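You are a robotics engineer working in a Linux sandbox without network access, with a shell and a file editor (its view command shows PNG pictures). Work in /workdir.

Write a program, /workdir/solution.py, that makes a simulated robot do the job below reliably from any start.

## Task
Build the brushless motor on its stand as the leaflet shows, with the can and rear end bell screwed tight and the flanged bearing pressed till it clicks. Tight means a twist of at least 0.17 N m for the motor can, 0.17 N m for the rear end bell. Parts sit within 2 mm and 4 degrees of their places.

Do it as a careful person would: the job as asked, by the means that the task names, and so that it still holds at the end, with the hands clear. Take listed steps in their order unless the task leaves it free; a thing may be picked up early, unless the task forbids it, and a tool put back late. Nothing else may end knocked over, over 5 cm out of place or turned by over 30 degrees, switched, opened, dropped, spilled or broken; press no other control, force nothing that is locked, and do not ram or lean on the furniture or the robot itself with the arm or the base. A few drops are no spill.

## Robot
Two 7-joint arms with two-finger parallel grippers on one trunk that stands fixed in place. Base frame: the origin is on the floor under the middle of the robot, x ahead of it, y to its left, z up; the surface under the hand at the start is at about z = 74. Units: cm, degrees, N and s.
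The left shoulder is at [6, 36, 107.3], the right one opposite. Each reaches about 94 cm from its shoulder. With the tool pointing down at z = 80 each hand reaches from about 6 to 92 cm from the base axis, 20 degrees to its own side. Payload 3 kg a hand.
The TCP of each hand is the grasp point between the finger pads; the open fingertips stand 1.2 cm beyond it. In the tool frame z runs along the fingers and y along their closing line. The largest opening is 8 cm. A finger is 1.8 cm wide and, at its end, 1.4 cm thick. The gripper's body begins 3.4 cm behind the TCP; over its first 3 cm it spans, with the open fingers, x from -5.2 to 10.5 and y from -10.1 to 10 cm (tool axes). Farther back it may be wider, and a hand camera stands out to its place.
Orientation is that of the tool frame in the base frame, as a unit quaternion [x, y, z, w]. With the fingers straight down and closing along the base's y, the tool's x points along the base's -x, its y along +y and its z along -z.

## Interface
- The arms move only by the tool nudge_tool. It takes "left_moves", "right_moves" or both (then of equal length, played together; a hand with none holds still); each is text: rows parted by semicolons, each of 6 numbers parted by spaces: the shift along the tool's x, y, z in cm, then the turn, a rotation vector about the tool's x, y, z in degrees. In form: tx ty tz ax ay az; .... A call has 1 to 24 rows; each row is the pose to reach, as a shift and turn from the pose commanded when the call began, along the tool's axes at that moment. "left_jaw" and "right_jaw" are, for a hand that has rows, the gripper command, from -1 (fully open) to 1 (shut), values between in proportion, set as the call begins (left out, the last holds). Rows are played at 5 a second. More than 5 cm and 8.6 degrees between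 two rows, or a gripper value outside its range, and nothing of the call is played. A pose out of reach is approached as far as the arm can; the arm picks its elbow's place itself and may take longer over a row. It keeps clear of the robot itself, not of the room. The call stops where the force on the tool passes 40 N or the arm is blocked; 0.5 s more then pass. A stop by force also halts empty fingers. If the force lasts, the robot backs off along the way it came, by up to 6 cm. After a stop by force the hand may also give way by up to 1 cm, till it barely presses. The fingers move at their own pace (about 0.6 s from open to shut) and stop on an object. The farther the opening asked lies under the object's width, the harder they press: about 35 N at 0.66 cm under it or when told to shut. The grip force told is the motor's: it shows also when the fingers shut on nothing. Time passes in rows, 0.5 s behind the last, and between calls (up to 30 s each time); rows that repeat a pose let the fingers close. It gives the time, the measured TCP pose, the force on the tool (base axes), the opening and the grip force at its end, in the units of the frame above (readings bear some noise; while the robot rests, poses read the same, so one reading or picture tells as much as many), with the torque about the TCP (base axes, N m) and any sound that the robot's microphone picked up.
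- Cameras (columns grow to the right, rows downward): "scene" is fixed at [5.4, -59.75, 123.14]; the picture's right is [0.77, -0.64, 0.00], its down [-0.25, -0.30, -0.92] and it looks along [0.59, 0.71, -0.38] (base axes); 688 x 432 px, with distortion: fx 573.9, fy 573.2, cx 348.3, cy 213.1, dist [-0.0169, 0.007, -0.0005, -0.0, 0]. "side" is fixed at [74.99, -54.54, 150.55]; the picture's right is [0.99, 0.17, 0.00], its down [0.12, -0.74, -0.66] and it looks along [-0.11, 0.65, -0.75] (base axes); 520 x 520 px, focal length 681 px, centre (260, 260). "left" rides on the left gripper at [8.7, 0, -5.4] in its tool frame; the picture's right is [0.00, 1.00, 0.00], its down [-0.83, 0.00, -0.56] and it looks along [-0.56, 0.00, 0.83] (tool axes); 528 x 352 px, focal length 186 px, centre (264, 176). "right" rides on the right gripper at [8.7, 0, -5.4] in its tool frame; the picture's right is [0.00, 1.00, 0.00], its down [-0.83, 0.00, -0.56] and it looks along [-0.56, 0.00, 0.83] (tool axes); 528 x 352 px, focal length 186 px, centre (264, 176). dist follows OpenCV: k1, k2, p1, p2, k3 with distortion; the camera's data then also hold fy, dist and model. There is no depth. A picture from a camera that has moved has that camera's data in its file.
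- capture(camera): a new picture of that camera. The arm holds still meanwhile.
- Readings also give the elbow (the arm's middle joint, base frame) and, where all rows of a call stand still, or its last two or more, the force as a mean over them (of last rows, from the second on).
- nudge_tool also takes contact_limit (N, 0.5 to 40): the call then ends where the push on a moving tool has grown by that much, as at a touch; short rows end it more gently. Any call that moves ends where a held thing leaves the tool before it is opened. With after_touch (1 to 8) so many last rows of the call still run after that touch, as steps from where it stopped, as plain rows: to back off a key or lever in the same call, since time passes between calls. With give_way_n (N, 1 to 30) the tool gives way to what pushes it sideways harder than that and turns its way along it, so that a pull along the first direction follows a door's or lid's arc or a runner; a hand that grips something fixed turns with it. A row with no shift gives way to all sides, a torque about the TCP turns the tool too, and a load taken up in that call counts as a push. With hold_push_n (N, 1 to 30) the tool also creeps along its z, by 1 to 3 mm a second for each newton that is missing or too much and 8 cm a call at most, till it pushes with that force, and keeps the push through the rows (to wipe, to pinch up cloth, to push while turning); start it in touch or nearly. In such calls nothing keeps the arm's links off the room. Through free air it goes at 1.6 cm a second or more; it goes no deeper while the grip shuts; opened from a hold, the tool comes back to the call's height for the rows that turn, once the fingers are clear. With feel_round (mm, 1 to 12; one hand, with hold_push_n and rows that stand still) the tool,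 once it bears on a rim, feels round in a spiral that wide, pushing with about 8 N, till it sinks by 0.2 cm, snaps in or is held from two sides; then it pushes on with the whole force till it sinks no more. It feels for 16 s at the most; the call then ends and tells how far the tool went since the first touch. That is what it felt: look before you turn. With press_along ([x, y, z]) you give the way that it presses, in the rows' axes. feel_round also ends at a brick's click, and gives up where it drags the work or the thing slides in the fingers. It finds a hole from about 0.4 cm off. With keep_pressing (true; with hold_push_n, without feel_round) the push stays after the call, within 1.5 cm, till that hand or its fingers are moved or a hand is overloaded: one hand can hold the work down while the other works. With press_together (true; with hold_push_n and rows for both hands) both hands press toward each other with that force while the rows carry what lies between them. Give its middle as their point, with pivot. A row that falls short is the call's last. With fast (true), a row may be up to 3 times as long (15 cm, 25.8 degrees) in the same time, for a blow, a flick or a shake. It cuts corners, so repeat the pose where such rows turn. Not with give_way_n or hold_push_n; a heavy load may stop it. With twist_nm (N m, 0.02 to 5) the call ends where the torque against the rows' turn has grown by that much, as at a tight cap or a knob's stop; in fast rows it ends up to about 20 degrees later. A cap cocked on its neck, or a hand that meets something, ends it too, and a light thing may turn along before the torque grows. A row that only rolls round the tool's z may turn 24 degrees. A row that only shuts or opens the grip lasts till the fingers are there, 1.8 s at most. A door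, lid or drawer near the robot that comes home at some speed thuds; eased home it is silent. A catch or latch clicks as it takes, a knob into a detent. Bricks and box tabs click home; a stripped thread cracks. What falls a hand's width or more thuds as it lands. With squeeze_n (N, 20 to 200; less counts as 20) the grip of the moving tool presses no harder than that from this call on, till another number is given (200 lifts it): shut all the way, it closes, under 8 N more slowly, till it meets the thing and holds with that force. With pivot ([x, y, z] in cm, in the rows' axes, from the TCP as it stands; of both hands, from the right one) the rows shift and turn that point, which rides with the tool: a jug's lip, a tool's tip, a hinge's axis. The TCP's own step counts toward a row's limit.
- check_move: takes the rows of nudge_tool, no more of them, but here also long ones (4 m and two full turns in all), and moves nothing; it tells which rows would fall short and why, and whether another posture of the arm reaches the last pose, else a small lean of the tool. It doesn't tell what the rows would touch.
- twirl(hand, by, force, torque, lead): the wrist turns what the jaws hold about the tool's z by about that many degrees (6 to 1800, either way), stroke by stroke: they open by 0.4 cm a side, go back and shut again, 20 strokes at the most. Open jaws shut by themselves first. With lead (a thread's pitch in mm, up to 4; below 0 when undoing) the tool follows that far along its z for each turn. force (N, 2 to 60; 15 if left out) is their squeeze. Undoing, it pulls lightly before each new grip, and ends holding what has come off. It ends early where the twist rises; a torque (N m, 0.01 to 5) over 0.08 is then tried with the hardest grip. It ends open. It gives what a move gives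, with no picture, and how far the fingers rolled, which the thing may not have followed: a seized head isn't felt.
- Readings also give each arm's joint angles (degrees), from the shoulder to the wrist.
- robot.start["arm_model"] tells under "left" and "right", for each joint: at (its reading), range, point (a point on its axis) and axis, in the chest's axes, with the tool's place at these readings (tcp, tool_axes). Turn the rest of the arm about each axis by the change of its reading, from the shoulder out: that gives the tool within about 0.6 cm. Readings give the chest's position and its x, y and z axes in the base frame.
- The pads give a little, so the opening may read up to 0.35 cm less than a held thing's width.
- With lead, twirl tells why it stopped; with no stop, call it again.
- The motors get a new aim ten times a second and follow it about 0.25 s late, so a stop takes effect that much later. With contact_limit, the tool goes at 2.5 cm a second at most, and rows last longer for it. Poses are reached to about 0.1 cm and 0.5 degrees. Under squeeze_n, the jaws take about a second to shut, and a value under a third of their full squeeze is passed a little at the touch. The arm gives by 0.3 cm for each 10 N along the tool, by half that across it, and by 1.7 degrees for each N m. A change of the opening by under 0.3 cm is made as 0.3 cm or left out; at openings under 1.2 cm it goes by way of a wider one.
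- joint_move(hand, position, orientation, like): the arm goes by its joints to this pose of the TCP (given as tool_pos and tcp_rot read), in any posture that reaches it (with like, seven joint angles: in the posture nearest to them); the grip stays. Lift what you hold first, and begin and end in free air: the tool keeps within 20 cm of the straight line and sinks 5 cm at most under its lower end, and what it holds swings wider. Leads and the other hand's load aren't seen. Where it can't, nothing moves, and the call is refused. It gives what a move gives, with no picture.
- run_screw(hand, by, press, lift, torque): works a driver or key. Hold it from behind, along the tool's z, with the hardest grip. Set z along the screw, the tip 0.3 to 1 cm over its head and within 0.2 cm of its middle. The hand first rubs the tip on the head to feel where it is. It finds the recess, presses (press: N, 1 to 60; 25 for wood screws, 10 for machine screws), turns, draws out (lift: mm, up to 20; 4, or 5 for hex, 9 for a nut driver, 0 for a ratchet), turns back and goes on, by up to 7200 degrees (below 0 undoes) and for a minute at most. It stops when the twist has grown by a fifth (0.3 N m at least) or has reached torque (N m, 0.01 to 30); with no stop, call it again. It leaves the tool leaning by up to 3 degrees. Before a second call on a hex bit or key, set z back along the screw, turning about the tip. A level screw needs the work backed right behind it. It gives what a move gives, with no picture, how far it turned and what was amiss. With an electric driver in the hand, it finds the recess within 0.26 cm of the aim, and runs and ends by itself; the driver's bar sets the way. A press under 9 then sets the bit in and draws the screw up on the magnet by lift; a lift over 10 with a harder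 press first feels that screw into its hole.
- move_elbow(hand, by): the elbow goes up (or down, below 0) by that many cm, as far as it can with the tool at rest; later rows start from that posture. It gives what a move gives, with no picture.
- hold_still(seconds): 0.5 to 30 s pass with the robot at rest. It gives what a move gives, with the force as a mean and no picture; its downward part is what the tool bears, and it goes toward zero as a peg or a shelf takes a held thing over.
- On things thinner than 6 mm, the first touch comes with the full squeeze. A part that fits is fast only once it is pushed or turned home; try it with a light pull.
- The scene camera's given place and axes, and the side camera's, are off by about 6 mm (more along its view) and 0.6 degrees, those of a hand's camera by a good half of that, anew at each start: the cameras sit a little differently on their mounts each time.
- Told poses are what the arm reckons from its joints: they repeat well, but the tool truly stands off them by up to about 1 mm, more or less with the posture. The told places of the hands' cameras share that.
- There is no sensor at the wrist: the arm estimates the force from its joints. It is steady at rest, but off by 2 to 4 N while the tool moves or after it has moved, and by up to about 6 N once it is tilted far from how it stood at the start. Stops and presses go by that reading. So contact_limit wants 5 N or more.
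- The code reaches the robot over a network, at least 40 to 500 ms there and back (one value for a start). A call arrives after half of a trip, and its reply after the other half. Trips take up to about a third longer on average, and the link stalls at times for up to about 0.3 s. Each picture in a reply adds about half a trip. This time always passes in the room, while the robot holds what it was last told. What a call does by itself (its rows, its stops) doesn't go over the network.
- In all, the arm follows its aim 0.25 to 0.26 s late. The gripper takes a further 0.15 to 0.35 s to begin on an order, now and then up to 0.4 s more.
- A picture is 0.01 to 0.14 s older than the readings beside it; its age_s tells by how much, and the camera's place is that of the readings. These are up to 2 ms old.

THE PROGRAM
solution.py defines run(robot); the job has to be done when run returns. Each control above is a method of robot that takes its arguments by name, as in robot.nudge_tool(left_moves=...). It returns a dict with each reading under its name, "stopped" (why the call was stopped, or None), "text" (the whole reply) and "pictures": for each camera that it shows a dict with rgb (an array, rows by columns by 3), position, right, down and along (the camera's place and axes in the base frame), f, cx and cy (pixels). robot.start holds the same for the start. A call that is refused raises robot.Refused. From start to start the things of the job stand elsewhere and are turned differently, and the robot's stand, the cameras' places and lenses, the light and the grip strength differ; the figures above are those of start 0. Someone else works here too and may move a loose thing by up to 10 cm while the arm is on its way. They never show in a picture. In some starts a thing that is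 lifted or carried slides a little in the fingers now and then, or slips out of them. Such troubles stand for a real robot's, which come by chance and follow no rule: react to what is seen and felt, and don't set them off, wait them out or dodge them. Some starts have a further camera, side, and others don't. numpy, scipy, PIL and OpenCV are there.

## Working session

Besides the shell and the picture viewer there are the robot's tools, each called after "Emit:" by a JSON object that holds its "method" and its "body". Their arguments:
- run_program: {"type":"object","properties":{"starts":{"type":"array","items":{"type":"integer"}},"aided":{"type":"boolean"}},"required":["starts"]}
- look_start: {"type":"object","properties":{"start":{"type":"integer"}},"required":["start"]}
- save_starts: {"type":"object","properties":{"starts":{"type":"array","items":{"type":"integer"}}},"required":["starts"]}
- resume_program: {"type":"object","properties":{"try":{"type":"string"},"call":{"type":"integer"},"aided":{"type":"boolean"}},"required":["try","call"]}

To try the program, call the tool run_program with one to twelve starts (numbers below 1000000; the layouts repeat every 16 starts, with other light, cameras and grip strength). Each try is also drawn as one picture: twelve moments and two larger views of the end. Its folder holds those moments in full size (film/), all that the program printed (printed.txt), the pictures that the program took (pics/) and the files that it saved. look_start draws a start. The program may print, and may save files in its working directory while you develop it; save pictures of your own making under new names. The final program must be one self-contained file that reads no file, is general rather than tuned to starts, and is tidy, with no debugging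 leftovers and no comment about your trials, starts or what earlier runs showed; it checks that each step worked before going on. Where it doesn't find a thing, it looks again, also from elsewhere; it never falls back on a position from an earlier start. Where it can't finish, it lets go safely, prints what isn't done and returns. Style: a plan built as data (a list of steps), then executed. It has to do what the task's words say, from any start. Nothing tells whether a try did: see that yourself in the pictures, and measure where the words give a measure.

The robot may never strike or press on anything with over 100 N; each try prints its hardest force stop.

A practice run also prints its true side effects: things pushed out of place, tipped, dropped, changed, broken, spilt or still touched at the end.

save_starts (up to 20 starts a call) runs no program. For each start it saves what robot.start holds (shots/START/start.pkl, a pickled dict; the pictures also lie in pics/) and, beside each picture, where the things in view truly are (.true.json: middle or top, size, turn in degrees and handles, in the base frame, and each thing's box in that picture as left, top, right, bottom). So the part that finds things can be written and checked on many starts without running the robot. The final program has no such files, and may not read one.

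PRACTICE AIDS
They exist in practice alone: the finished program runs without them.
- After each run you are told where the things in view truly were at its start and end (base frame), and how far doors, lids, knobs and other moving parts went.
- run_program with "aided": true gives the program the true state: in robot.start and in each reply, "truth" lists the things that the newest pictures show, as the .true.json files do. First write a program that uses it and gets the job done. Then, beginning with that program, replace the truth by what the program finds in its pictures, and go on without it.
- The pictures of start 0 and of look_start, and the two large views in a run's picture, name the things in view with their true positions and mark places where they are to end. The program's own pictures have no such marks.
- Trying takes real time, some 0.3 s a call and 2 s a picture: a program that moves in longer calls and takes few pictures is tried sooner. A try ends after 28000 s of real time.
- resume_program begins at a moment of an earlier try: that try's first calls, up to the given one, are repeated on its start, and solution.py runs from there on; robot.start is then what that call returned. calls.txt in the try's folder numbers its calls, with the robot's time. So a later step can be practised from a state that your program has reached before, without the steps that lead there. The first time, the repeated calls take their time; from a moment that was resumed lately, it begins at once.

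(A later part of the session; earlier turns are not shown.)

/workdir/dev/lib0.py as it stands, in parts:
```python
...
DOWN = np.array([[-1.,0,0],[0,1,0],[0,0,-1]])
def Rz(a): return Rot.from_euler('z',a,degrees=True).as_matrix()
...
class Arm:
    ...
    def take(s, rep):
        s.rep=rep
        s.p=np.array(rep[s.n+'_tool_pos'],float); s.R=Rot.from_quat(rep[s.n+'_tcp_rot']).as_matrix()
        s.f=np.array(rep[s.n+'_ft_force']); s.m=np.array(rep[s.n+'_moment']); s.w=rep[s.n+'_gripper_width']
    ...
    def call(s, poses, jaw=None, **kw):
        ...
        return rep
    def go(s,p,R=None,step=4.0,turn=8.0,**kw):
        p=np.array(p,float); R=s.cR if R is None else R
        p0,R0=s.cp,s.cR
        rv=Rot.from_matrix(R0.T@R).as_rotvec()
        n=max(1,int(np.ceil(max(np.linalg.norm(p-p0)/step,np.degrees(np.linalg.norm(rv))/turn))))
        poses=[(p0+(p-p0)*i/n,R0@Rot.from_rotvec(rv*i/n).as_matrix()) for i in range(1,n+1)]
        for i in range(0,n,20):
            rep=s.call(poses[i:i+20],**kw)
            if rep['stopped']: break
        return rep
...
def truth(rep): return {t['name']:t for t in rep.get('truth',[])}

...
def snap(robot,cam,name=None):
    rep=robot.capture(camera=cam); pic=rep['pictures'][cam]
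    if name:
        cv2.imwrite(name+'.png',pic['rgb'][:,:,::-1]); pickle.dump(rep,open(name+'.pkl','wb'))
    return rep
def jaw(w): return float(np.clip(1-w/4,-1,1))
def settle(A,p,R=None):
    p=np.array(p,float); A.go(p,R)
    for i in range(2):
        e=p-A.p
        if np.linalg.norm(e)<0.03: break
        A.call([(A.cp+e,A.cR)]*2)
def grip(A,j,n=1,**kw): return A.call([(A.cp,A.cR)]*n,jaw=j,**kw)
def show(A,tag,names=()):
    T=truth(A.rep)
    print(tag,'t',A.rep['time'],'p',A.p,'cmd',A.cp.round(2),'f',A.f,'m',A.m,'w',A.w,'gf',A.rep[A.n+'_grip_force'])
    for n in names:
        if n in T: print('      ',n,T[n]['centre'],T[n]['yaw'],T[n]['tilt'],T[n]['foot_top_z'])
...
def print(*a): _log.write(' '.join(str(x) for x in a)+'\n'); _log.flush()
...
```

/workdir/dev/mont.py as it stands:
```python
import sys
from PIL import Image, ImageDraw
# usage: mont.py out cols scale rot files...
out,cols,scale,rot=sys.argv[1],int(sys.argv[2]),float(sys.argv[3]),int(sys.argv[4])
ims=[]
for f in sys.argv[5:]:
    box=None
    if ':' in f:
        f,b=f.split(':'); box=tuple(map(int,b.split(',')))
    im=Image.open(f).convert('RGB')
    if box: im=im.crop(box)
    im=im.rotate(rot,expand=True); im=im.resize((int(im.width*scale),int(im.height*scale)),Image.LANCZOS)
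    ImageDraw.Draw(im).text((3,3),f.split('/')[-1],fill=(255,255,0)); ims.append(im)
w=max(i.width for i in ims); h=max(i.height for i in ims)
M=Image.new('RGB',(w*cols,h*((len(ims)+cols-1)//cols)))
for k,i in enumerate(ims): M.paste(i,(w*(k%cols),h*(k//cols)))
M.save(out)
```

View /workdir/v/a.png

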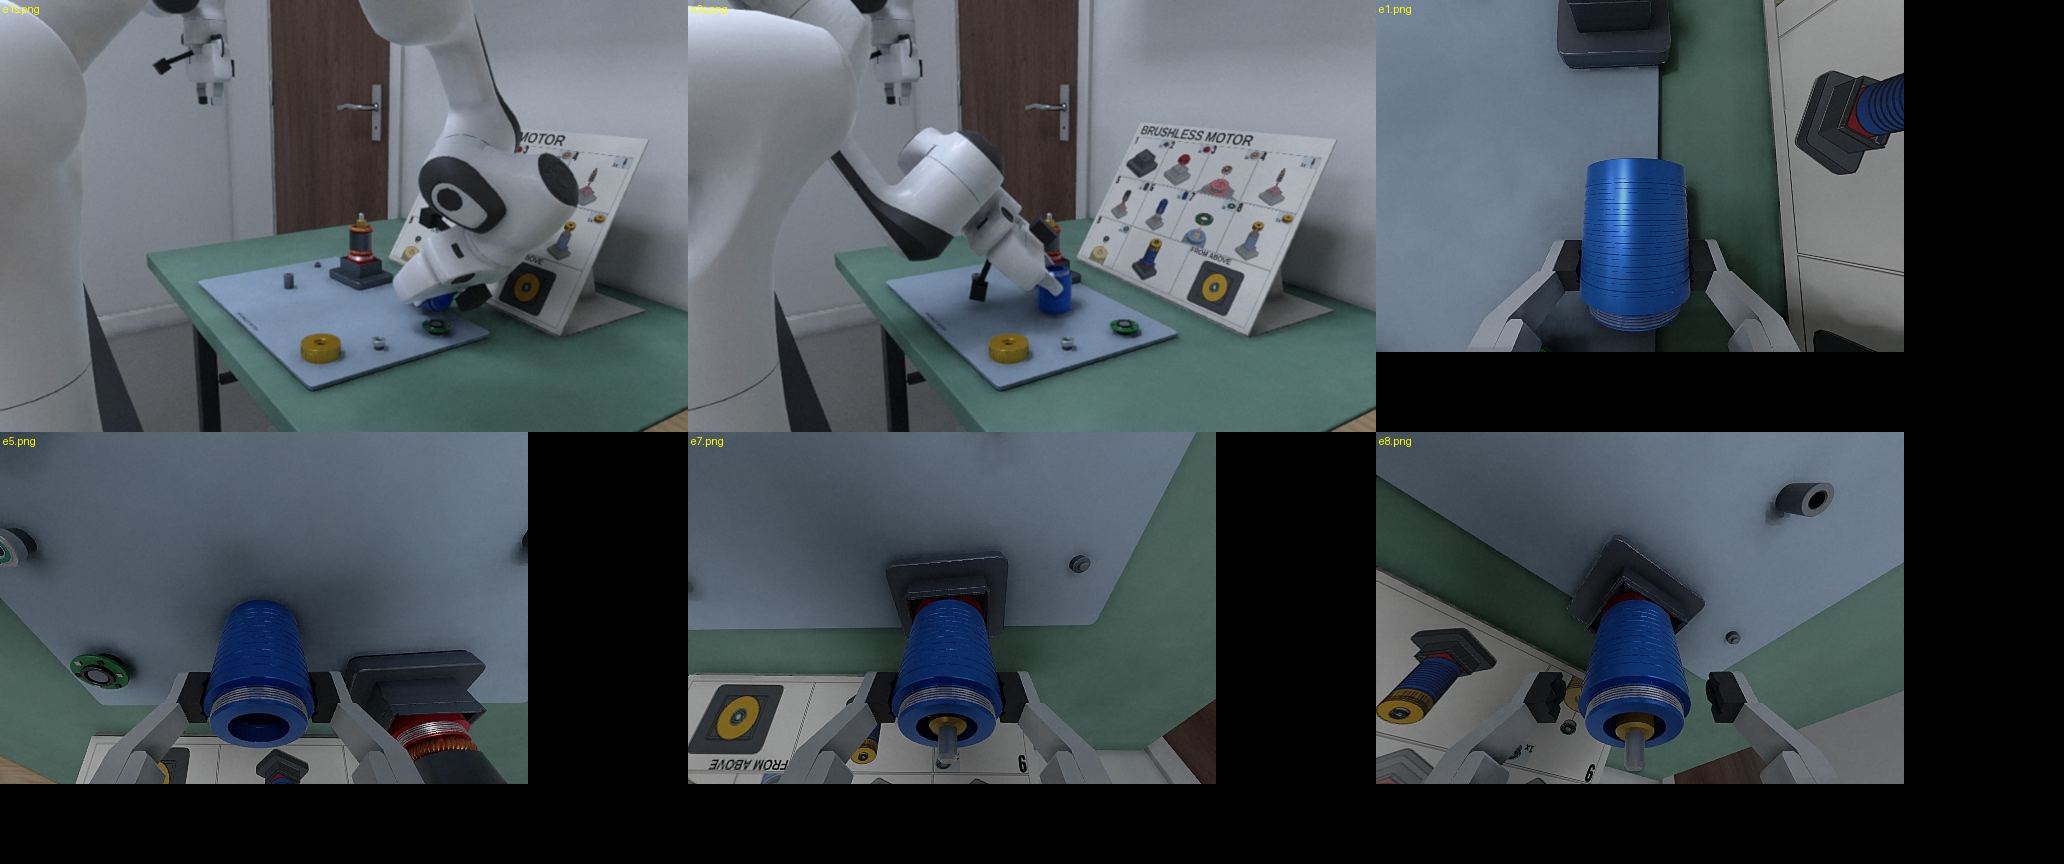

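```bash
cd /workdir && cat > dev/e6.py <<'EOF'
def run(robot):
    L=Arm(robot,'left'); R=Arm(robot,'right')
    S=np.array([58.1,0.6,84.2])
    done=False
    for k in range(5):
        R.go(S,Rz(120)@DOWN,turn=20,jaw=jaw(6))
        grip(R,1,squeeze_n=30)
        a=120
        while a>-90:
            T=truth(R.rep); slow=T['motor can']['foot_top_z'][0]<78.95 or 1
            a-=10
            R.go(S,Rz(a)@DOWN,turn=20); T=truth(R.rep)
            yaw=np.degrees(np.arctan2(-R.R[1,0],-R.R[0,0]))
            print(k,a,round(yaw,1),'m',R.m,'f',R.f,'can',T['motor can']['yaw'],T['motor can']['foot_top_z'][0],'bell',T['front end bell']['yaw'],T['front end bell']['tilt'],'stand',T['motor stand']['yaw'],R.rep['right_joint angles'][6])
            if abs(T['motor stand']['yaw']-95)>12 or abs(R.m[2])>0.45: done=True; break
        grip(R,jaw(6))
        if done: break
    snap(robot,'right','e8')
EOF
cat dev/lib0.py dev/e6.py > solution.py; sed -i 's/def go(s,p,R=None,step=4.0,turn=8.0/def go(s,p,R=None,step=4.0,turn=8.0/' solution.py
```

```text
(no output)
```

Emit:
{"method": "resume_program", "body": {"try": "007_start1", "call": 117, "aided": true}}

```text
start 1: the program ran to its end; ended at 430 s after 121 calls; force stops 0; side effects: none; picture: runs/008_start1/film.png
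truly, at the start (base frame, cm): motor stand middle [58.1, 0.6, 76.7], turned 95.0 degrees; front end bell middle [48.9, 14.2, 75.6], turned 177.0 degrees; large bearing middle [54.9, 10.7, 75.7], turned -89.0 degrees; rotor middle [45.5, 3.1, 79.8], turned -89.0 degrees; stator middle [39.0, -12.6, 77.2], turned 52.0 degrees; sensor board middle [55.5, -23.3, 75.9], turned -89.0 degrees; motor can middle [60.4, -15.4, 77.3], turned -1.0 degrees; rear end bell middle [38.7, -21.2, 75.7], turned -127.0 degrees; flanged bearing middle [46.0, -23.4, 75.7], turned -89.0 degrees; blue parts board middle [47.7, -6.4, 75.6], turned -89.0 degrees; motor leaflet middle [79.5, -11.4, 87.3], turned -91.0 degrees
truly, at the end (base frame, cm): motor stand middle [58.1, 0.6, 76.7], turned 95.0 degrees; front end bell middle [58.1, 0.5, 78.8], turned 93.0 degrees; rotor middle [58.1, 0.6, 81.6], turned -91.0 degrees; stator middle [58.2, 0.5, 82.0], turned 49.0 degrees; sensor board middle [55.5, -23.3, 75.9], turned -89.0 degrees; motor can middle [58.1, 0.5, 82.1], turned -146.0 degrees; rear end bell middle [38.7, -21.2, 75.7], turned -127.0 degrees; flanged bearing middle [46.0, -23.4, 75.7], turned -89.0 degrees; blue parts board middle [47.7, -6.4, 75.6], turned -89.0 degrees; motor leaflet middle [79.5, -11.4, 87.3], turned -91.0 degrees
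```

```bash
cd /workdir; P=$(ls -d runs/* | tail -1); echo $P; cat $P/log.txt | cut -c1-150 | tail -42; tail -3 $P/calls.txt
```

```text
runs/008_start1
   > right hand out of reach, approached as far as the arm can: row 1 (row 1: joint 7 at its end (1 is at the shoulder); short by 0.0 cm and 10.0 degr
4 110 -123.5 m [-0.04  0.19 -0.15] f [ 1.3 -0.9 -2.7] can -146.0 78.9 bell 93.0 0 stand 95.0 118.7
   > right hand out of reach, approached as far as the arm can: row 1 (row 1: joint 7 at its end (1 is at the shoulder); short by 0.0 cm and 10.0 degr
4 100 -123.5 m [-0.03  0.18 -0.15] f [ 1.2 -0.8 -2.8] can -146.0 78.9 bell 93.0 0 stand 95.0 118.7
   > right hand out of reach, approached as far as the arm can: row 1 (row 1: joint 7 at its end (1 is at the shoulder); short by 0.0 cm and 10.0 degr
4 90 -123.5 m [-0.03  0.17 -0.14] f [ 1.2 -0.8 -2.7] can -146.0 78.9 bell 93.0 0 stand 95.0 118.7
   > right hand out of reach, approached as far as the arm can: row 1 (row 1: joint 7 at its end (1 is at the shoulder); short by 0.0 cm and 10.0 degr
4 80 -123.5 m [-0.03  0.19 -0.14] f [ 1.3 -0.8 -2.7] can -146.0 78.9 bell 93.0 0 stand 95.0 118.7
   > right hand out of reach, approached as far as the arm can: row 1 (row 1: joint 7 at its end (1 is at the shoulder); short by 0.0 cm and 10.0 degr
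4 70 -123.5 m [-0.05  0.19 -0.14] f [ 1.2 -0.8 -2.7] can -146.0 78.9 bell 93.0 0 stand 95.0 118.7
   > right hand out of reach, approached as far as the arm can: row 1 (row 1: joint 7 at its end (1 is at the shoulder); short by 0.0 cm and 10.0 degr
4 60 -123.5 m [-0.04  0.19 -0.14] f [ 1.3 -0.8 -2.7] can -146.0 78.9 bell 93.0 0 stand 95.0 118.7
   > right hand out of reach, approached as far as the arm can: row 1 (row 1: joint 7 at its end (1 is at the shoulder); short by 0.0 cm and 10.0 degr
4 50 -123.5 m [-0.04  0.18 -0.15] f [ 1.2 -0.8 -2.7] can -146.0 78.9 bell 93.0 0 stand 95.0 118.7
   > right hand out of reach, approached as far as the arm can: row 1 (row 1: joint 7 at its end (1 is at the shoulder); short by 0.0 cm and 10.0 degr
4 40 -123.5 m [-0.05  0.18 -0.15] f [ 1.2 -0.7 -2.7] can -146.0 78.9 bell 93.0 0 stand 95.0 118.7
   > right hand out of reach, approached as far as the arm can: row 1 (row 1: joint 7 at its end (1 is at the shoulder); short by 0.0 cm and 10.0 degr
4 30 -123.5 m [-0.05  0.19 -0.14] f [ 1.1 -0.8 -2.6] can -146.0 78.9 bell 93.0 0 stand 95.0 118.7
   > right hand out of reach, approached as far as the arm can: row 1 (row 1: joint 7 at its end (1 is at the shoulder); short by 0.0 cm and 10.0 degr
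4 20 -123.5 m [-0.03  0.18 -0.15] f [ 1.2 -0.9 -2.7] can -146.0 78.9 bell 93.0 0 stand 95.0 118.7
   > right hand out of reach, approached as far as the arm can: row 1 (row 1: joint 7 at its end (1 is at the shoulder); short by 0.0 cm and 10.0 degr
4 10 -123.5 m [-0.03  0.19 -0.15] f [ 1.3 -0.8 -2.7] can -146.0 78.9 bell 93.0 0 stand 95.0 118.7
   > right hand out of reach, approached as far as the arm can: row 1 (row 1: joint 7 at its end (1 is at the shoulder); short by 0.0 cm and 10.0 degr
4 0 -123.5 m [-0.04  0.18 -0.15] f [ 1.2 -0.8 -2.6] can -146.0 78.9 bell 93.0 0 stand 95.0 118.7
   > right hand out of reach, approached as far as the arm can: row 1 (row 1: joint 7 at its end (1 is at the shoulder); short by 0.0 cm and 10.0 degr
4 -10 -123.5 m [-0.03  0.19 -0.15] f [ 1.3 -0.9 -2.7] can -146.0 78.9 bell 93.0 0 stand 95.0 118.7
   > right hand out of reach, approached as far as the arm can: row 1 (row 1: joint 7 at its end (1 is at the shoulder); short by 0.0 cm and 10.0 degr
4 -20 -123.5 m [-0.04  0.19 -0.15] f [ 1.3 -0.9 -2.7] can -146.0 78.9 bell 93.0 0 stand 95.0 118.7
   > right hand out of reach, approached as far as the arm can: row 1 (row 1: joint 7 at its end (1 is at the shoulder); short by 0.0 cm and 10.0 degr
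4 -30 -123.5 m [-0.05  0.2  -0.16] f [ 1.3 -0.9 -2.7] can -146.0 78.9 bell 93.0 0 stand 95.0 118.7
   > right hand out of reach, approached as far as the arm can: row 1 (row 1: joint 7 at its end (1 is at the shoulder); short by 0.0 cm and 10.0 degr
4 -40 -123.5 m [-0.04  0.19 -0.15] f [ 1.3 -0.8 -2.7] can -146.0 78.9 bell 93.0 0 stand 95.0 118.7
   > right hand out of reach, approached as far as the arm can: row 1 (row 1: joint 7 at its end (1 is at the shoulder); short by 0.0 cm and 10.0 degr
4 -50 -123.5 m [-0.04  0.19 -0.15] f [ 1.2 -0.9 -2.7] can -146.0 78.9 bell 93.0 0 stand 95.0 118.7
   > right hand out of reach, approached as far as the arm can: row 1 (row 1: joint 7 at its end (1 is at the shoulder); short by 0.0 cm and 10.0 degr
4 -60 -123.5 m [-0.05  0.18 -0.14] f [ 1.3 -0.8 -2.7] can -146.0 78.9 bell 93.0 0 stand 95.0 118.7
   > right hand out of reach, approached as far as the arm can: row 1 (row 1: joint 7 at its end (1 is at the shoulder); short by 0.0 cm and 10.0 degr
4 -70 -123.5 m [-0.04  0.19 -0.15] f [ 1.3 -0.9 -2.7] can -146.0 78.9 bell 93.0 0 stand 95.0 118.7
   > right hand out of reach, approached as far as the arm can: row 1 (row 1: joint 7 at its end (1 is at the shoulder); short by 0.0 cm and 10.0 degr
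4 -80 -123.5 m [-0.05  0.19 -0.15] f [ 1.3 -0.8 -2.7] can -146.0 78.9 bell 93.0 0 stand 95.0 118.7
   > right hand out of reach, approached as far as the arm can: row 1 (row 1: joint 7 at its end (1 is at the shoulder); short by 0.0 cm and 10.0 degr
4 -90 -123.5 m [-0.04  0.19 -0.15] f [ 1.3 -0.8 -2.6] can -146.0 78.9 bell 93.0 0 stand 95.0 118.7
236 429.2 s nudge_tool
237 430.3 s nudge_tool
238 430.4 s capture
```

```bash
cd /workdir; P=runs/008_start1; grep -v "out of reach" $P/log.txt | cut -c1-130 | head -24 | awk 'NR%2==1'; head -2 $P/log.txt | cut -c1-250; python3 - <<'EOF'
import pickle,glob,numpy as np
for f in sorted(glob.glob('/workdir/runs/00[357]_start1/*.pkl'))[::3]:
    r=pickle.load(open(f,'rb')); print(f[-22:],r['right_tool_pos'],r['right_tcp_rot'],r['right_joint angles'])
r=pickle.load(open('/workdir/runs/007_start1/e8.pkl','rb')); print(r.keys()); print(r['right_joint angles'])
EOF
```

```text
0 110 109.8 m [-0.09  0.06 -0.04] f [-0.1  0.  -0.7] can 53.0 79.0 bell 93.0 0 stand 95.0 -62.6
0 90 90.1 m [-0.04  0.17 -0.12] f [ 1.   0.7 -2.1] can 33.0 79.0 bell 93.0 0 stand 95.0 -45.0
0 70 70.0 m [-0.06  0.16  0.  ] f [ 2.3  0.1 -1. ] can 13.0 79.0 bell 93.0 0 stand 95.0 -27.1
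0 50 50.3 m [ 0.01  0.15 -0.12] f [ 1.8 -0.7 -0.4] can -7.0 79.0 bell 93.0 0 stand 95.0 -9.3
0 30 30.2 m [-0.09  0.26  0.  ] f [ 1.1 -0.5 -1.1] can -27.0 78.9 bell 93.0 0 stand 95.0 9.0
0 10 10.1 m [ 0.15  0.35 -0.12] f [ 0.5 -0.4 -0.9] can -47.0 78.9 bell 93.0 0 stand 95.0 26.7
0 -10 -10.2 m [ 0.14  0.14 -0.07] f [ 1.  -0.9 -1. ] can -67.0 78.9 bell 93.0 0 stand 95.0 45.0
0 -30 -30.1 m [-0.14  0.13 -0.02] f [ 0.5  1.  -1.9] can -87.0 78.9 bell 93.0 0 stand 95.0 63.1
0 -50 -49.9 m [ 0.02  0.05 -0.06] f [ 1.3 -1.  -2.4] can -107.0 78.9 bell 93.0 0 stand 95.0 80.9
0 -70 -70.0 m [ 0.06  0.05 -0.04] f [ 0.6 -1.  -1.8] can -127.0 78.9 bell 93.0 0 stand 95.0 98.9
0 -90 -90.0 m [ 0.1  -0.07  0.  ] f [-0.5  1.1 -2.3] can -147.0 78.9 bell 92.0 0 stand 95.0 115.8
1 100 -123.5 m [-0.09  0.26 -0.16] f [ 1.9 -0.5 -1.9] can -146.0 78.9 bell 93.0 0 stand 95.0 118.7
0 110 109.8 m [-0.09  0.06 -0.04] f [-0.1  0.  -0.7] can 53.0 79.0 bell 93.0 0 stand 95.0 -62.6
0 100 100.1 m [ 0.17  0.19 -0.03] f [ 2.  -1.9 -1.9] can 43.0 79.0 bell 93.0 0 stand 95.0 -53.9Traceback (most recent call last):
  File "<stdin>", line 3, in <module>
KeyError: 'right_tool_pos'
```

```bash
cd /workdir && cat >> dev/lib0.py <<'EOF'
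def yaw_of(R): return np.degrees(np.arctan2(-R[1,0],-R[0,0]))
def roll(A,by,dz=0,step=20,**kw):
    n=int(np.ceil(abs(by)/step)); p0,R0=A.cp,A.cR
    return A.call([(p0+np.array([0,0,dz*i/n]),R0@Rz(by*i/n)) for i in range(1,n+1)],**kw)
def tw(A,names):
    T=truth(A.rep)
    return ' '.join('%s %s %s/%s'%(n[:9],T[n]['yaw'],T[n]['foot_top_z'][0],T[n]['tilt']) for n in names if n in T)
EOF
cat > dev/e6.py <<'EOF'
def run(robot):
    L=Arm(robot,'left'); R=Arm(robot,'right')
    N=('motor can','front end bell','motor stand')
    S=np.array([58.1,0.6,84.15])
    R.go(S,Rz(50)@DOWN,turn=20,jaw=jaw(6)); R.go(S,Rz(130)@DOWN,turn=20)
    done=False
    for k in range(5):
        settle(R,S)
        grip(R,1,squeeze_n=30)
        for j in range(10):
            rep=roll(R,18,step=6); T=truth(R.rep)
            print(k,round(yaw_of(R.cR),1),round(yaw_of(R.R),1),'m',R.m,'f',R.f,tw(R,N))
            if abs(T['motor stand']['yaw']-95)>3 or abs(R.m[2])>0.4: done=True; break
        if done: break
        grip(R,jaw(6)); roll(R,-180)
    snap(robot,'right','e8')
    rep=robot.hold_still(seconds=1); R.take(rep); print(R.m,R.f,tw(R,N))
EOF
cat dev/lib0.py dev/e6.py > solution.py
```

```text
(no output)
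```

Emit:
{"method": "resume_program", "body": {"try": "007_start1", "call": 117, "aided": true}}

```text
start 1: the program ran to its end; ended at 363 s after 28 calls; force stops 0; side effects: motor can is still touched; picture: runs/009_start1/film.png
truly, at the start (base frame, cm): motor stand middle [58.1, 0.6, 76.7], turned 95.0 degrees; front end bell middle [48.9, 14.2, 75.6], turned 177.0 degrees; large bearing middle [54.9, 10.7, 75.7], turned -89.0 degrees; rotor middle [45.5, 3.1, 79.8], turned -89.0 degrees; stator middle [39.0, -12.6, 77.2], turned 52.0 degrees; sensor board middle [55.5, -23.3, 75.9], turned -89.0 degrees; motor can middle [60.4, -15.4, 77.3], turned -1.0 degrees; rear end bell middle [38.7, -21.2, 75.7], turned -127.0 degrees; flanged bearing middle [46.0, -23.4, 75.7], turned -89.0 degrees; blue parts board middle [47.7, -6.4, 75.6], turned -89.0 degrees; motor leaflet middle [79.5, -11.4, 87.3], turned -91.0 degrees
truly, at the end (base frame, cm): motor stand middle [58.1, 0.5, 76.7], turned 94.0 degrees; front end bell middle [58.1, 0.5, 78.8], turned 91.0 degrees; rotor middle [58.1, 0.6, 81.6], turned -93.0 degrees; stator middle [58.1, 0.5, 82.0], turned 46.0 degrees; sensor board middle [55.5, -23.3, 75.9], turned -89.0 degrees; motor can middle [58.0, 0.5, 82.1], turned 138.0 degrees; rear end bell middle [38.7, -21.3, 75.7], turned -127.0 degrees; flanged bearing middle [46.0, -23.4, 75.7], turned -89.0 degrees; blue parts board middle [47.7, -6.4, 75.6], turned -89.0 degrees; motor leaflet middle [79.5, -11.4, 87.3], turned -91.0 degrees
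```

```bash
cd /workdir; P=$(ls -d runs/* | tail -1); echo $P; cat $P/log.txt | cut -c1-150 | tail -22; tail -4 $P/calls.txt
```

```text
runs/009_start1
0 112.0 112.0 m [-0.28  0.21 -0.06] f [ 1.7  0.9 -3.2] motor can 45.0 79.0/0 front end 93.0 78.0/0 motor sta 95.0 74.8/0
0 94.0 94.1 m [-0.08  0.47  0.  ] f [ 2.2 -1.   0.3] motor can 27.0 79.0/0 front end 93.0 78.0/0 motor sta 95.0 74.8/0
0 76.0 76.1 m [ 0.23  0.32 -0.09] f [ 1.8 -1.3 -2.9] motor can 9.0 79.0/0 front end 92.0 78.0/0 motor sta 95.0 74.8/0
0 58.0 58.0 m [ 0.22  0.21 -0.15] f [-1.3 -0.8 -0.7] motor can -9.0 79.0/0 front end 93.0 78.0/0 motor sta 95.0 74.8/0
0 40.0 39.9 m [0.28 0.27 0.07] f [ 0.2 -0.2 -2.1] motor can -27.0 79.0/0 front end 92.0 78.0/0 motor sta 95.0 74.8/0
0 22.0 21.8 m [0.11 0.28 0.08] f [-2.6  1.  -1.1] motor can -45.0 78.9/0 front end 93.0 78.0/0 motor sta 95.0 74.8/0
0 4.0 4.0 m [ 0.28  0.02 -0.05] f [-0.8  1.2 -2.4] motor can -63.0 78.9/0 front end 93.0 78.0/0 motor sta 95.0 74.8/0
0 -14.0 -13.9 m [ 0.3   0.14 -0.1 ] f [-0.2  1.8 -1.1] motor can -81.0 78.9/0 front end 93.0 78.0/0 motor sta 95.0 74.8/0
0 -32.0 -32.2 m [0.26 0.04 0.01] f [ 2.7  2.  -0.5] motor can -99.0 78.9/0 front end 92.0 78.0/0 motor sta 95.0 74.8/0
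0 -50.0 -49.9 m [0.33 0.05 0.03] f [ 3.4  3.  -1.4] motor can -117.0 78.9/0 front end 92.0 78.0/0 motor sta 95.0 74.8/0
1 112.0 111.8 m [ 0.01  0.18 -0.05] f [ 0.8 -0.5 -0.4] motor can -135.0 78.9/0 front end 93.0 78.0/0 motor sta 95.0 74.8/0
1 94.0 94.1 m [ 0.08  0.01 -0.11] f [ 0.4 -1.5 -1.2] motor can -153.0 78.9/0 front end 93.0 78.0/0 motor sta 95.0 74.8/0
1 76.0 76.0 m [-0.17  0.06 -0.15] f [ 2.4 -0.3 -1.2] motor can -171.0 78.9/0 front end 92.0 78.0/0 motor sta 95.0 74.8/0
1 58.0 58.2 m [ 0.15  0.28 -0.1 ] f [ 2.8 -1.5 -1.9] motor can 171.0 78.9/0 front end 93.0 78.0/0 motor sta 95.0 74.8/0
1 40.0 40.2 m [0.04 0.07 0.04] f [ 0.3 -0.5 -1.9] motor can 153.0 78.9/0 front end 92.0 78.0/0 motor sta 95.0 74.8/0
1 22.0 23.0 m [0.02 0.08 0.62] f [ 3.4 -0.9 -0.3] motor can 138.0 78.9/0 front end 91.0 78.0/0 motor sta 94.0 74.8/0
[0.02 0.09 0.58] [ 3.6 -1.  -0.3] motor can 138.0 78.9/0 front end 91.0 78.0/0 motor sta 94.0 74.8/0
142 359.9 s nudge_tool
143 361.5 s nudge_tool
144 361.6 s capture
145 363.2 s hold_still
```

```bash
cd /workdir && cat > dev/e7.py <<'EOF'
def run(robot):
    L=Arm(robot,'left'); R=Arm(robot,'right')
    N=('motor can','front end bell','motor stand')
    S=np.array([58.1,0.6,84.15])
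    for j in range(12):
        rep=roll(R,1.5,step=6); T=truth(R.rep)
        print(round(yaw_of(R.cR),1),round(yaw_of(R.R),1),'m',R.m,'f',R.f,tw(R,N),T['blue parts board']['yaw'] if 'blue parts board' in T else None)
    rep=robot.hold_still(seconds=1); R.take(rep); print(R.m,R.f,tw(R,N))
    grip(R,jaw(6)); rep=robot.hold_still(seconds=1); R.take(rep); print('open',R.m,R.f,tw(R,N))
    grip(R,1,squeeze_n=60); R.go(R.cp+[0,0,1.0],step=0.25);  rep=robot.hold_still(seconds=1); R.take(rep); print('lift',R.m,R.f,tw(R,N))
    R.go(R.cp-[0,0,1.2],step=0.25,contact_limit=6); grip(R,jaw(7)); R.go(R.cp+[0,0,8]); print(tw(R,N))
    sy=truth(R.rep)['motor stand']['yaw']
    R.go([48,-8,92],DOWN); snap(robot,'right','x0')
EOF
cat dev/lib0.py dev/e7.py > solution.py
```

```text
(no output)
```

Emit:
{"method": "resume_program", "body": {"try": "009_start1", "call": 145, "aided": true}}

```text
start 1: the program ran to its end; ended at 387 s after 23 calls; force stops 0; side effects: none; picture: runs/010_start1/film.png
truly, at the start (base frame, cm): motor stand middle [58.1, 0.6, 76.7], turned 95.0 degrees; front end bell middle [48.9, 14.2, 75.6], turned 177.0 degrees; large bearing middle [54.9, 10.7, 75.7], turned -89.0 degrees; rotor middle [45.5, 3.1, 79.8], turned -89.0 degrees; stator middle [39.0, -12.6, 77.2], turned 52.0 degrees; sensor board middle [55.5, -23.3, 75.9], turned -89.0 degrees; motor can middle [60.4, -15.4, 77.3], turned -1.0 degrees; rear end bell middle [38.7, -21.2, 75.7], turned -127.0 degrees; flanged bearing middle [46.0, -23.4, 75.7], turned -89.0 degrees; blue parts board middle [47.7, -6.4, 75.6], turned -89.0 degrees; motor leaflet middle [79.5, -11.4, 87.3], turned -91.0 degrees
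truly, at the end (base frame, cm): motor stand middle [58.0, 0.5, 76.7], turned 94.0 degrees; front end bell middle [58.0, 0.6, 78.8], turned 91.0 degrees; rotor middle [58.1, 0.6, 81.6], turned -93.0 degrees; sensor board middle [55.5, -23.3, 75.9], turned -89.0 degrees; motor can middle [58.0, 0.6, 82.1], turned 138.0 degrees; rear end bell middle [38.7, -21.2, 75.7], turned -127.0 degrees; flanged bearing middle [46.0, -23.4, 75.7], turned -89.0 degrees; blue parts board middle [47.7, -6.4, 75.6], turned -89.0 degrees; motor leaflet middle [79.5, -11.4, 87.3], turned -91.0 degrees
```

```bash
cd /workdir; P=$(ls -d runs/* | tail -1); echo $P; cat $P/log.txt | cut -c1-150 | tail -22; tail -4 $P/calls.txt
```

```text
runs/010_start1
21.5 21.6 m [-0.15  0.19  0.56] f [ 2.9  0.7 -1.5] motor can 138.0 78.9/0 front end 91.0 78.0/0 motor sta 94.0 74.8/0 -89.0
20.0 20.1 m [-0.09  0.17  0.42] f [ 1.8 -0.9 -1.1] motor can 138.0 78.9/0 front end 91.0 78.0/0 motor sta 94.0 74.8/0 -89.0
18.5 18.2 m [-0.01  0.12  0.34] f [ 1.6 -1.4  0.1] motor can 138.0 78.9/0 front end 91.0 78.0/0 motor sta 94.0 74.8/0 -89.0
17.0 16.9 m [ 0.24 -0.1   0.34] f [-0.3 -3.  -1.1] motor can 138.0 78.9/0 front end 91.0 78.0/0 motor sta 94.0 74.8/0 -89.0
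15.5 15.1 m [-0.05  0.23  0.26] f [ 3.2 -0.3 -2.3] motor can 138.0 78.9/0 front end 91.0 78.0/0 motor sta 94.0 74.8/0 -89.0
14.0 13.4 m [-0.04  0.1   0.16] f [ 1.9 -0.9 -1.5] motor can 138.0 78.9/0 front end 91.0 78.0/0 motor sta 94.0 74.8/0 -89.0
12.5 12.3 m [-0.06  0.19  0.33] f [ 2.7 -0.7 -2. ] motor can 138.0 78.9/0 front end 91.0 78.0/0 motor sta 94.0 74.8/0 -89.0
11.0 11.0 m [0.15 0.02 0.36] f [ 2.4 -4.2 -1.8] motor can 138.0 78.9/0 front end 91.0 78.0/0 motor sta 94.0 74.8/0 -89.0
9.5 9.8 m [ 0.13 -0.05  0.61] f [ 0.4 -2.5 -0.4] motor can 138.0 78.9/0 front end 90.0 78.0/0 motor sta 94.0 74.8/0 -89.0
8.0 8.1 m [0.09 0.01 0.42] f [ 1.3 -2.2 -0.2] motor can 138.0 78.9/0 front end 90.0 78.0/0 motor sta 94.0 74.8/0 -89.0
6.5 6.7 m [0.04 0.18 0.42] f [ 3.  -1.2 -1.3] motor can 137.0 78.9/0 front end 90.0 78.0/0 motor sta 94.0 74.8/0 -89.0
5.0 5.0 m [-0.1   0.08  0.54] f [ 1.5  0.  -1.7] motor can 137.0 78.9/0 front end 90.0 78.0/0 motor sta 94.0 74.8/0 -89.0
[-0.09  0.07  0.5 ] [ 1.3  0.2 -1.8] motor can 137.0 78.9/0 front end 90.0 78.0/0 motor sta 94.0 74.8/0
open [ 0.08  0.14 -0.11] [ 1.5 -0.8 -2.1] motor can 138.0 78.9/0 front end 91.0 78.0/0 motor sta 94.0 74.8/0
lift [ 0.15  0.18 -0.12] [  1.   -2.  -10.1] motor can 138.0 79.8/0 front end 91.0 78.9/0 motor sta 94.0 74.8/0
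   > stopped in row 5 (right hand): TOUCH; 
motor can 138.0 78.9/0 front end 91.0 78.0/0 motor sta 94.0 74.8/0
165 384.3 s nudge_tool
166 385.4 s nudge_tool
167 386.8 s nudge_tool
168 386.8 s capture
```

```bash
cd /workdir && cat > dev/e8.py <<'EOF'
def run(robot):
    L=Arm(robot,'left'); R=Arm(robot,'right')
    S=np.array([58.05,0.58,0])
    N=('sensor board',)
    B=np.array([55.5,-23.3])
    R.go([B[0],B[1],88],DOWN,jaw=jaw(5.5))
    settle(R,[B[0],B[1],75.7-0.1+1.2]); snap(robot,'right','f0'); show(R,'at',N)
    grip(R,1,squeeze_n=20); snap(robot,'right','f1'); show(R,'gripped',N)
    R.go([B[0],B[1],90]); R.go([S[0],S[1],90]); settle(R,[S[0],S[1],88.3]); snap(robot,'right','f2'); show(R,'above',N)
    R.go(R.cp-[0,0,2.5],step=0.25,contact_limit=5); snap(robot,'right','f3'); show(R,'down',N)
    grip(R,jaw(5.5)); R.go(R.cp+[0,0,5]); snap(robot,'right','f4'); show(R,'up',N)
    N=('sensor board','rear end bell','motor stand','motor can')
    B=np.array([38.7,-21.2])
    R.go([B[0],B[1],90],Rz(100)@DOWN,jaw=jaw(6.5))
    settle(R,[B[0],B[1],76.4]); grip(R,1,squeeze_n=30); snap(robot,'right','g1'); show(R,'gripped',N)
    R.go([B[0],B[1],91]); R.go([S[0],S[1],91],Rz(130)@DOWN); settle(R,[S[0],S[1],88.6]); snap(robot,'right','g2'); show(R,'above',N)
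    R.go(R.cp-[0,0,3],step=0.25,contact_limit=6); snap(robot,'right','g3'); show(R,'down',N)
    z=R.cp[2]; N=('rear end bell','motor can','motor stand')
    for k in range(8):
        rep=roll(R,200,dz=-0.1*200/360,step=12,twist_nm=0.3); z=R.cp[2]
        print(k,round(yaw_of(R.cR),1),round(yaw_of(R.R),1),R.p,'m',R.m,'f',R.f,tw(R,N))
        if rep['stopped']: break
        grip(R,jaw(6)); roll(R,-200); settle(R,[S[0],S[1],z]); grip(R,1,squeeze_n=30)
    for j in range(4):
        rep=roll(R,3,step=6); print(round(yaw_of(R.cR),1),round(yaw_of(R.R),1),'m',R.m,'f',R.f,tw(R,N))
    grip(R,jaw(6.5)); R.go(R.cp+[0,0,5]); R.go(R.cp,DOWN);  snap(robot,'right','g4'); show(R,'up',N)
    N=('flanged bearing','rear end bell','rotor')
    B=np.array([46.0,-23.4])
    R.go([B[0],B[1],90],DOWN,jaw=jaw(3.5))
    settle(R,[B[0],B[1],75.4+0.35+1.2]); grip(R,1,squeeze_n=20); snap(robot,'right','h1'); show(R,'gripped',N)
    R.go([B[0],B[1],91]); R.go([S[0],S[1],91]); settle(R,[S[0],S[1],88.7]); snap(robot,'right','h2'); show(R,'above',N)
    R.go(R.cp-[0,0,1.6],step=0.2,contact_limit=5); snap(robot,'right','h3'); show(R,'down',N)
    grip(R,jaw(3.5)); R.go(R.cp+[0,0,3]); snap(robot,'right','h4'); show(R,'up',N)
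EOF
cat dev/lib0.py dev/e8.py > solution.py
```

```text
(no output)
```

Emit:
{"method": "resume_program", "body": {"try": "010_start1", "call": 168, "aided": true}}

```text
start 1: the program ran to its end; ended at 510 s after 91 calls; force stops 0; side effects: none; picture: runs/011_start1/film.png
truly, at the start (base frame, cm): motor stand middle [58.1, 0.6, 76.7], turned 95.0 degrees; front end bell middle [48.9, 14.2, 75.6], turned 177.0 degrees; large bearing middle [54.9, 10.7, 75.7], turned -89.0 degrees; rotor middle [45.5, 3.1, 79.8], turned -89.0 degrees; stator middle [39.0, -12.6, 77.2], turned 52.0 degrees; sensor board middle [55.5, -23.3, 75.9], turned -89.0 degrees; motor can middle [60.4, -15.4, 77.3], turned -1.0 degrees; rear end bell middle [38.7, -21.2, 75.7], turned -127.0 degrees; flanged bearing middle [46.0, -23.4, 75.7], turned -89.0 degrees; blue parts board middle [47.7, -6.4, 75.6], turned -89.0 degrees; motor leaflet middle [79.5, -11.4, 87.3], turned -91.0 degrees
truly, at the end (base frame, cm): motor stand middle [58.1, 0.5, 76.7], turned 93.0 degrees; front end bell middle [58.0, 0.6, 78.8], turned 90.0 degrees; rotor middle [58.1, 0.6, 81.6], turned -95.0 degrees; motor can middle [58.0, 0.6, 82.1], turned 138.0 degrees; rear end bell middle [58.0, 0.6, 85.5], turned -98.0 degrees; flanged bearing middle [58.1, 0.6, 86.6], turned -88.0 degrees; blue parts board middle [47.7, -6.4, 75.6], turned -89.0 degrees; motor leaflet middle [79.5, -11.4, 87.3], turned -91.0 degrees
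```

```bash
cd /workdir; P=$(ls -d runs/* | tail -1); echo $P; grep -v "  motor stand \|  motor can " $P/log.txt | cut -c1-170; tail -1 $P/calls.txt; python3 dev/mont.py v/a.png 5 2 0 $(for k in f1 f2 f4 g1 g3 g4 h1 h2 h3 h4; do echo $P/$k.png:174,130,354,320; done)
```

```text
runs/011_start1
at t 391.5 p [ 55.53 -23.32  76.82] cmd [ 55.62 -23.25  76.77] f [ 1.9 -2.2 -1.5] m [ 0.09  0.13 -0.03] w 5.46 gf 0.1
       sensor board [55.5, -23.3, 75.9] -89.0 0 [75.7, 76.2]
gripped t 393.4 p [ 55.52 -23.32  76.82] cmd [ 55.62 -23.25  76.77] f [ 2.  -2.2 -1.5] m [ 0.09  0.14 -0.03] w 3.87 gf 17.4
       sensor board [55.5, -23.3, 76.0] -89.0 2 [75.7, 76.3]
above t 399.5 p [58.03  0.6  88.32] cmd [57.97  0.56 88.36] f [ 2.2 -2.3 -2. ] m [0.19 0.2  0.02] w 3.87 gf 17.3
       sensor board [58.0, 0.5, 87.5] -89.0 3 [87.1, 87.9]
   > stopped in row 9 (right hand): TOUCH; 
down t 402.0 p [58.07  0.54 86.48] cmd [58.07  0.54 86.48] f [-0.2 -1.6 -1.3] m [ 0.21 -0.07 -0.05] w 3.87 gf 17.4
       sensor board [58.0, 0.5, 85.7] -89.0 3 [85.3, 86.0]
up t 404.2 p [58.05  0.54 91.4 ] cmd [58.07  0.54 91.48] f [ 1.8 -0.1 -3.7] m [-0.01  0.14 -0.04] w 5.49 gf 0.0
       sensor board [58.1, 0.6, 85.5] -89.0 0 [85.2, 85.7]
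gripped t 412.9 p [ 38.68 -21.22  76.45] cmd [ 38.84 -21.28  76.42] f [ 0.4  0.1 -0.6] m [-0.1   0.07 -0.1 ] w 4.94 gf 26.1
       sensor board [58.1, 0.6, 85.5] -89.0 0 [85.2, 85.7]
       rear end bell [38.6, -21.3, 75.7] -127.0 0 [74.8, 76.6]
above t 419.4 p [58.14  0.59 88.6 ] cmd [58.16  0.6  88.59] f [ 1.4 -0.7 -2.2] m [0.   0.14 0.03] w 4.94 gf 26.8
       sensor board [58.1, 0.6, 85.5] -89.0 0 [85.2, 85.7]
       rear end bell [58.1, 0.5, 87.9] -97.0 0 [86.9, 88.8]
   > stopped in row 10 (right hand): TOUCH; 
down t 422.1 p [58.07  0.63 86.55] cmd [58.07  0.63 86.55] f [ 1.1 -0.4 -0.8] m [ 0.06  0.04 -0.04] w 4.94 gf 26.0
       sensor board [58.1, 0.5, 85.5] -89.0 0 [85.2, 85.7]
       rear end bell [58.1, 0.5, 85.8] -97.0 0 [84.9, 86.7]
0 -70.3 -70.0 [58.08  0.57 86.49] m [-0.08  0.09 -0.18] f [-2.8 -3.5 -0.7] rear end  63.0 84.9/0 motor can 138.0 78.9/0 motor sta 93.0 74.8/0
1 -70.3 -70.3 [58.08  0.6  86.33] m [-0.05  0.15 -0.1 ] f [ 0.4 -0.2 -1.4] rear end  -137.0 84.8/0 motor can 138.0 78.9/0 motor sta 93.0 74.8/0
2 -70.3 -70.3 [58.06  0.6  86.3 ] m [ 0.08 -0.08 -0.04] f [ 0.5 -1.7 -1.3] rear end  23.0 84.7/0 motor can 138.0 78.9/0 motor sta 93.0 74.8/0
3 -70.3 -70.4 [58.09  0.56 86.26] m [-0.11  0.12 -0.1 ] f [ 0.5  0.8 -1.7] rear end  -177.0 84.7/0 motor can 138.0 78.9/0 motor sta 93.0 74.8/0
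4 -70.3 -70.3 [58.07  0.59 86.17] m [ 0.15  0.09 -0.06] f [ 1.3 -1.4 -0.2] rear end  -15.0 84.6/0 motor can 138.0 78.9/0 motor sta 93.0 74.8/0
   > stopped in row 8 (right hand): the torque grew by the amount asked; the commanded pose is now the measured one
5 49.9 49.9 [58.04  0.53 86.17] m [-0.01  0.17 -0.06] f [ 1.3 -1.4 -0.8] rear end  -94.0 84.6/0 motor can 141.0 78.9/0 motor sta 93.0 74.8/0
46.9 46.9 m [ 0.05  0.28 -0.11] f [ 1.7  0.2 -3.4] rear end  -97.0 84.6/0 motor can 138.0 78.9/0 motor sta 93.0 74.8/0
43.9 45.2 m [-0.04  0.17  0.41] f [ 2.2 -0.3 -0.9] rear end  -98.0 84.6/0 motor can 137.0 78.9/0 motor sta 93.0 74.8/0
40.9 41.9 m [0.06 0.13 0.53] f [ 2.1 -0.4 -1.5] rear end  -99.0 84.6/0 motor can 137.0 78.9/0 motor sta 93.0 74.8/0
37.9 39.2 m [0.1  0.11 0.46] f [ 0.8 -1.2 -0.5] rear end  -99.0 84.6/0 motor can 137.0 78.9/0 motor sta 93.0 74.8/0
up t 492.2 p [57.98  0.56 91.23] cmd [58.04  0.53 91.17] f [ 2.8 -1.7 -3. ] m [ 0.15  0.33 -0.02] w 6.55 gf 0.0
       rear end bell [58.0, 0.6, 85.5] -98.0 0 [84.6, 86.4]
gripped t 500.0 p [ 45.93 -23.44  77.06] cmd [ 45.97 -23.45  77.01] f [ 1.8 -0.5 -2.1] m [ 0.03  0.24 -0.05] w 1.79 gf 16.8
       flanged bearing [46.0, -23.5, 75.8] -89.0 1 [75.4, 76.1]
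       rear end bell [58.0, 0.6, 85.5] -98.0 0 [84.6, 86.4]
       rotor [58.1, 0.6, 81.6] -95.0 0 [76.6, 86.6]
above t 506.1 p [57.99  0.58 88.7 ] cmd [58.02  0.55 88.75] f [ 1.  -0.5 -4.5] m [ 0.06  0.02 -0.17] w 1.79 gf 16.5
       flanged bearing [58.0, 0.5, 87.4] -89.0 1 [87.1, 87.8]
       rear end bell [58.0, 0.6, 85.5] -98.0 0 [84.6, 86.4]
       rotor [58.1, 0.6, 81.6] -95.0 0 [76.6, 86.6]
   > stopped in row 6 (right hand): TOUCH; 
down t 507.9 p [57.99  0.63 88.  ] cmd [57.99  0.63 88.  ] f [ 1.6 -1.9  0.2] m [ 0.13  0.25 -0.12] w 1.79 gf 16.8
       flanged bearing [58.0, 0.6, 86.8] -89.0 0 [86.4, 87.1]
       rear end bell [58.0, 0.6, 85.5] -98.0 0 [84.6, 86.4]
       rotor [58.1, 0.6, 81.6] -95.0 0 [76.6, 86.6]
up t 509.8 p [57.97  0.56 91.02] cmd [57.99  0.63 91.  ] f [ 0.6  0.  -2.1] m [-0.07  0.08 -0.06] w 3.51 gf 0.1
       flanged bearing [58.1, 0.6, 86.6] -88.0 0 [86.2, 86.9]
       rear end bell [58.0, 0.6, 85.5] -98.0 0 [84.6, 86.4]
       rotor [58.1, 0.6, 81.6] -95.0 0 [76.6, 86.6]
259 509.8 s capture
```

View /workdir/v/a.png

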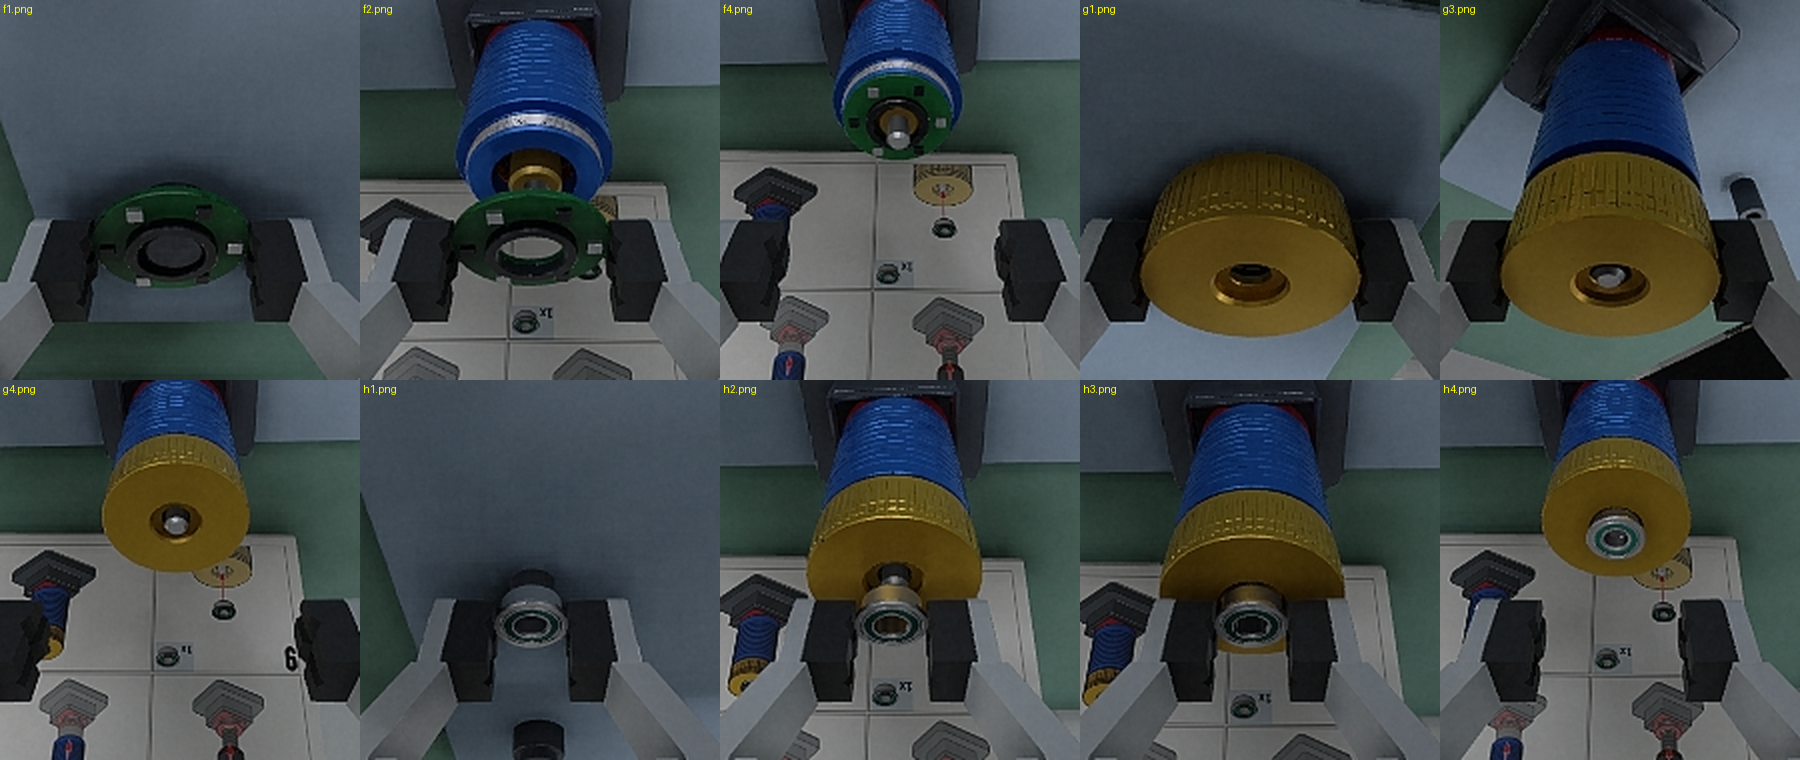

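```bash
cd /workdir && cat > dev/e9.py <<'EOF'
def run(robot):
    L=Arm(robot,'left'); R=Arm(robot,'right')
    S=np.array([58.05,0.58,0])
    N=('flanged bearing','rotor','motor stand')
    grip(R,1,squeeze_n=20); settle(R,[S[0],S[1],88.4]); show(R,'above',N)
    for k in range(14):
        rep=R.go(R.cp-[0,0,0.1]); print(R.cp[2].round(2),R.p[2],R.f,tw(R,N))
        if 'click' in rep['text'] or R.f[2]>30: break
    for k in range(2):
        rep=R.go(R.cp-[0,0,0.1]); print(R.cp[2].round(2),R.p[2],R.f,tw(R,N))
    R.go(R.cp+[0,0,4],jaw=-1);  snap(robot,'right','i0'); show(R,'up',N)
    R.go([48,-12,95],DOWN); snap(robot,'right','i1'); snap(robot,'scene','i2')
EOF
cat dev/lib0.py dev/e9.py > solution.py
```

```text
(no output)
```

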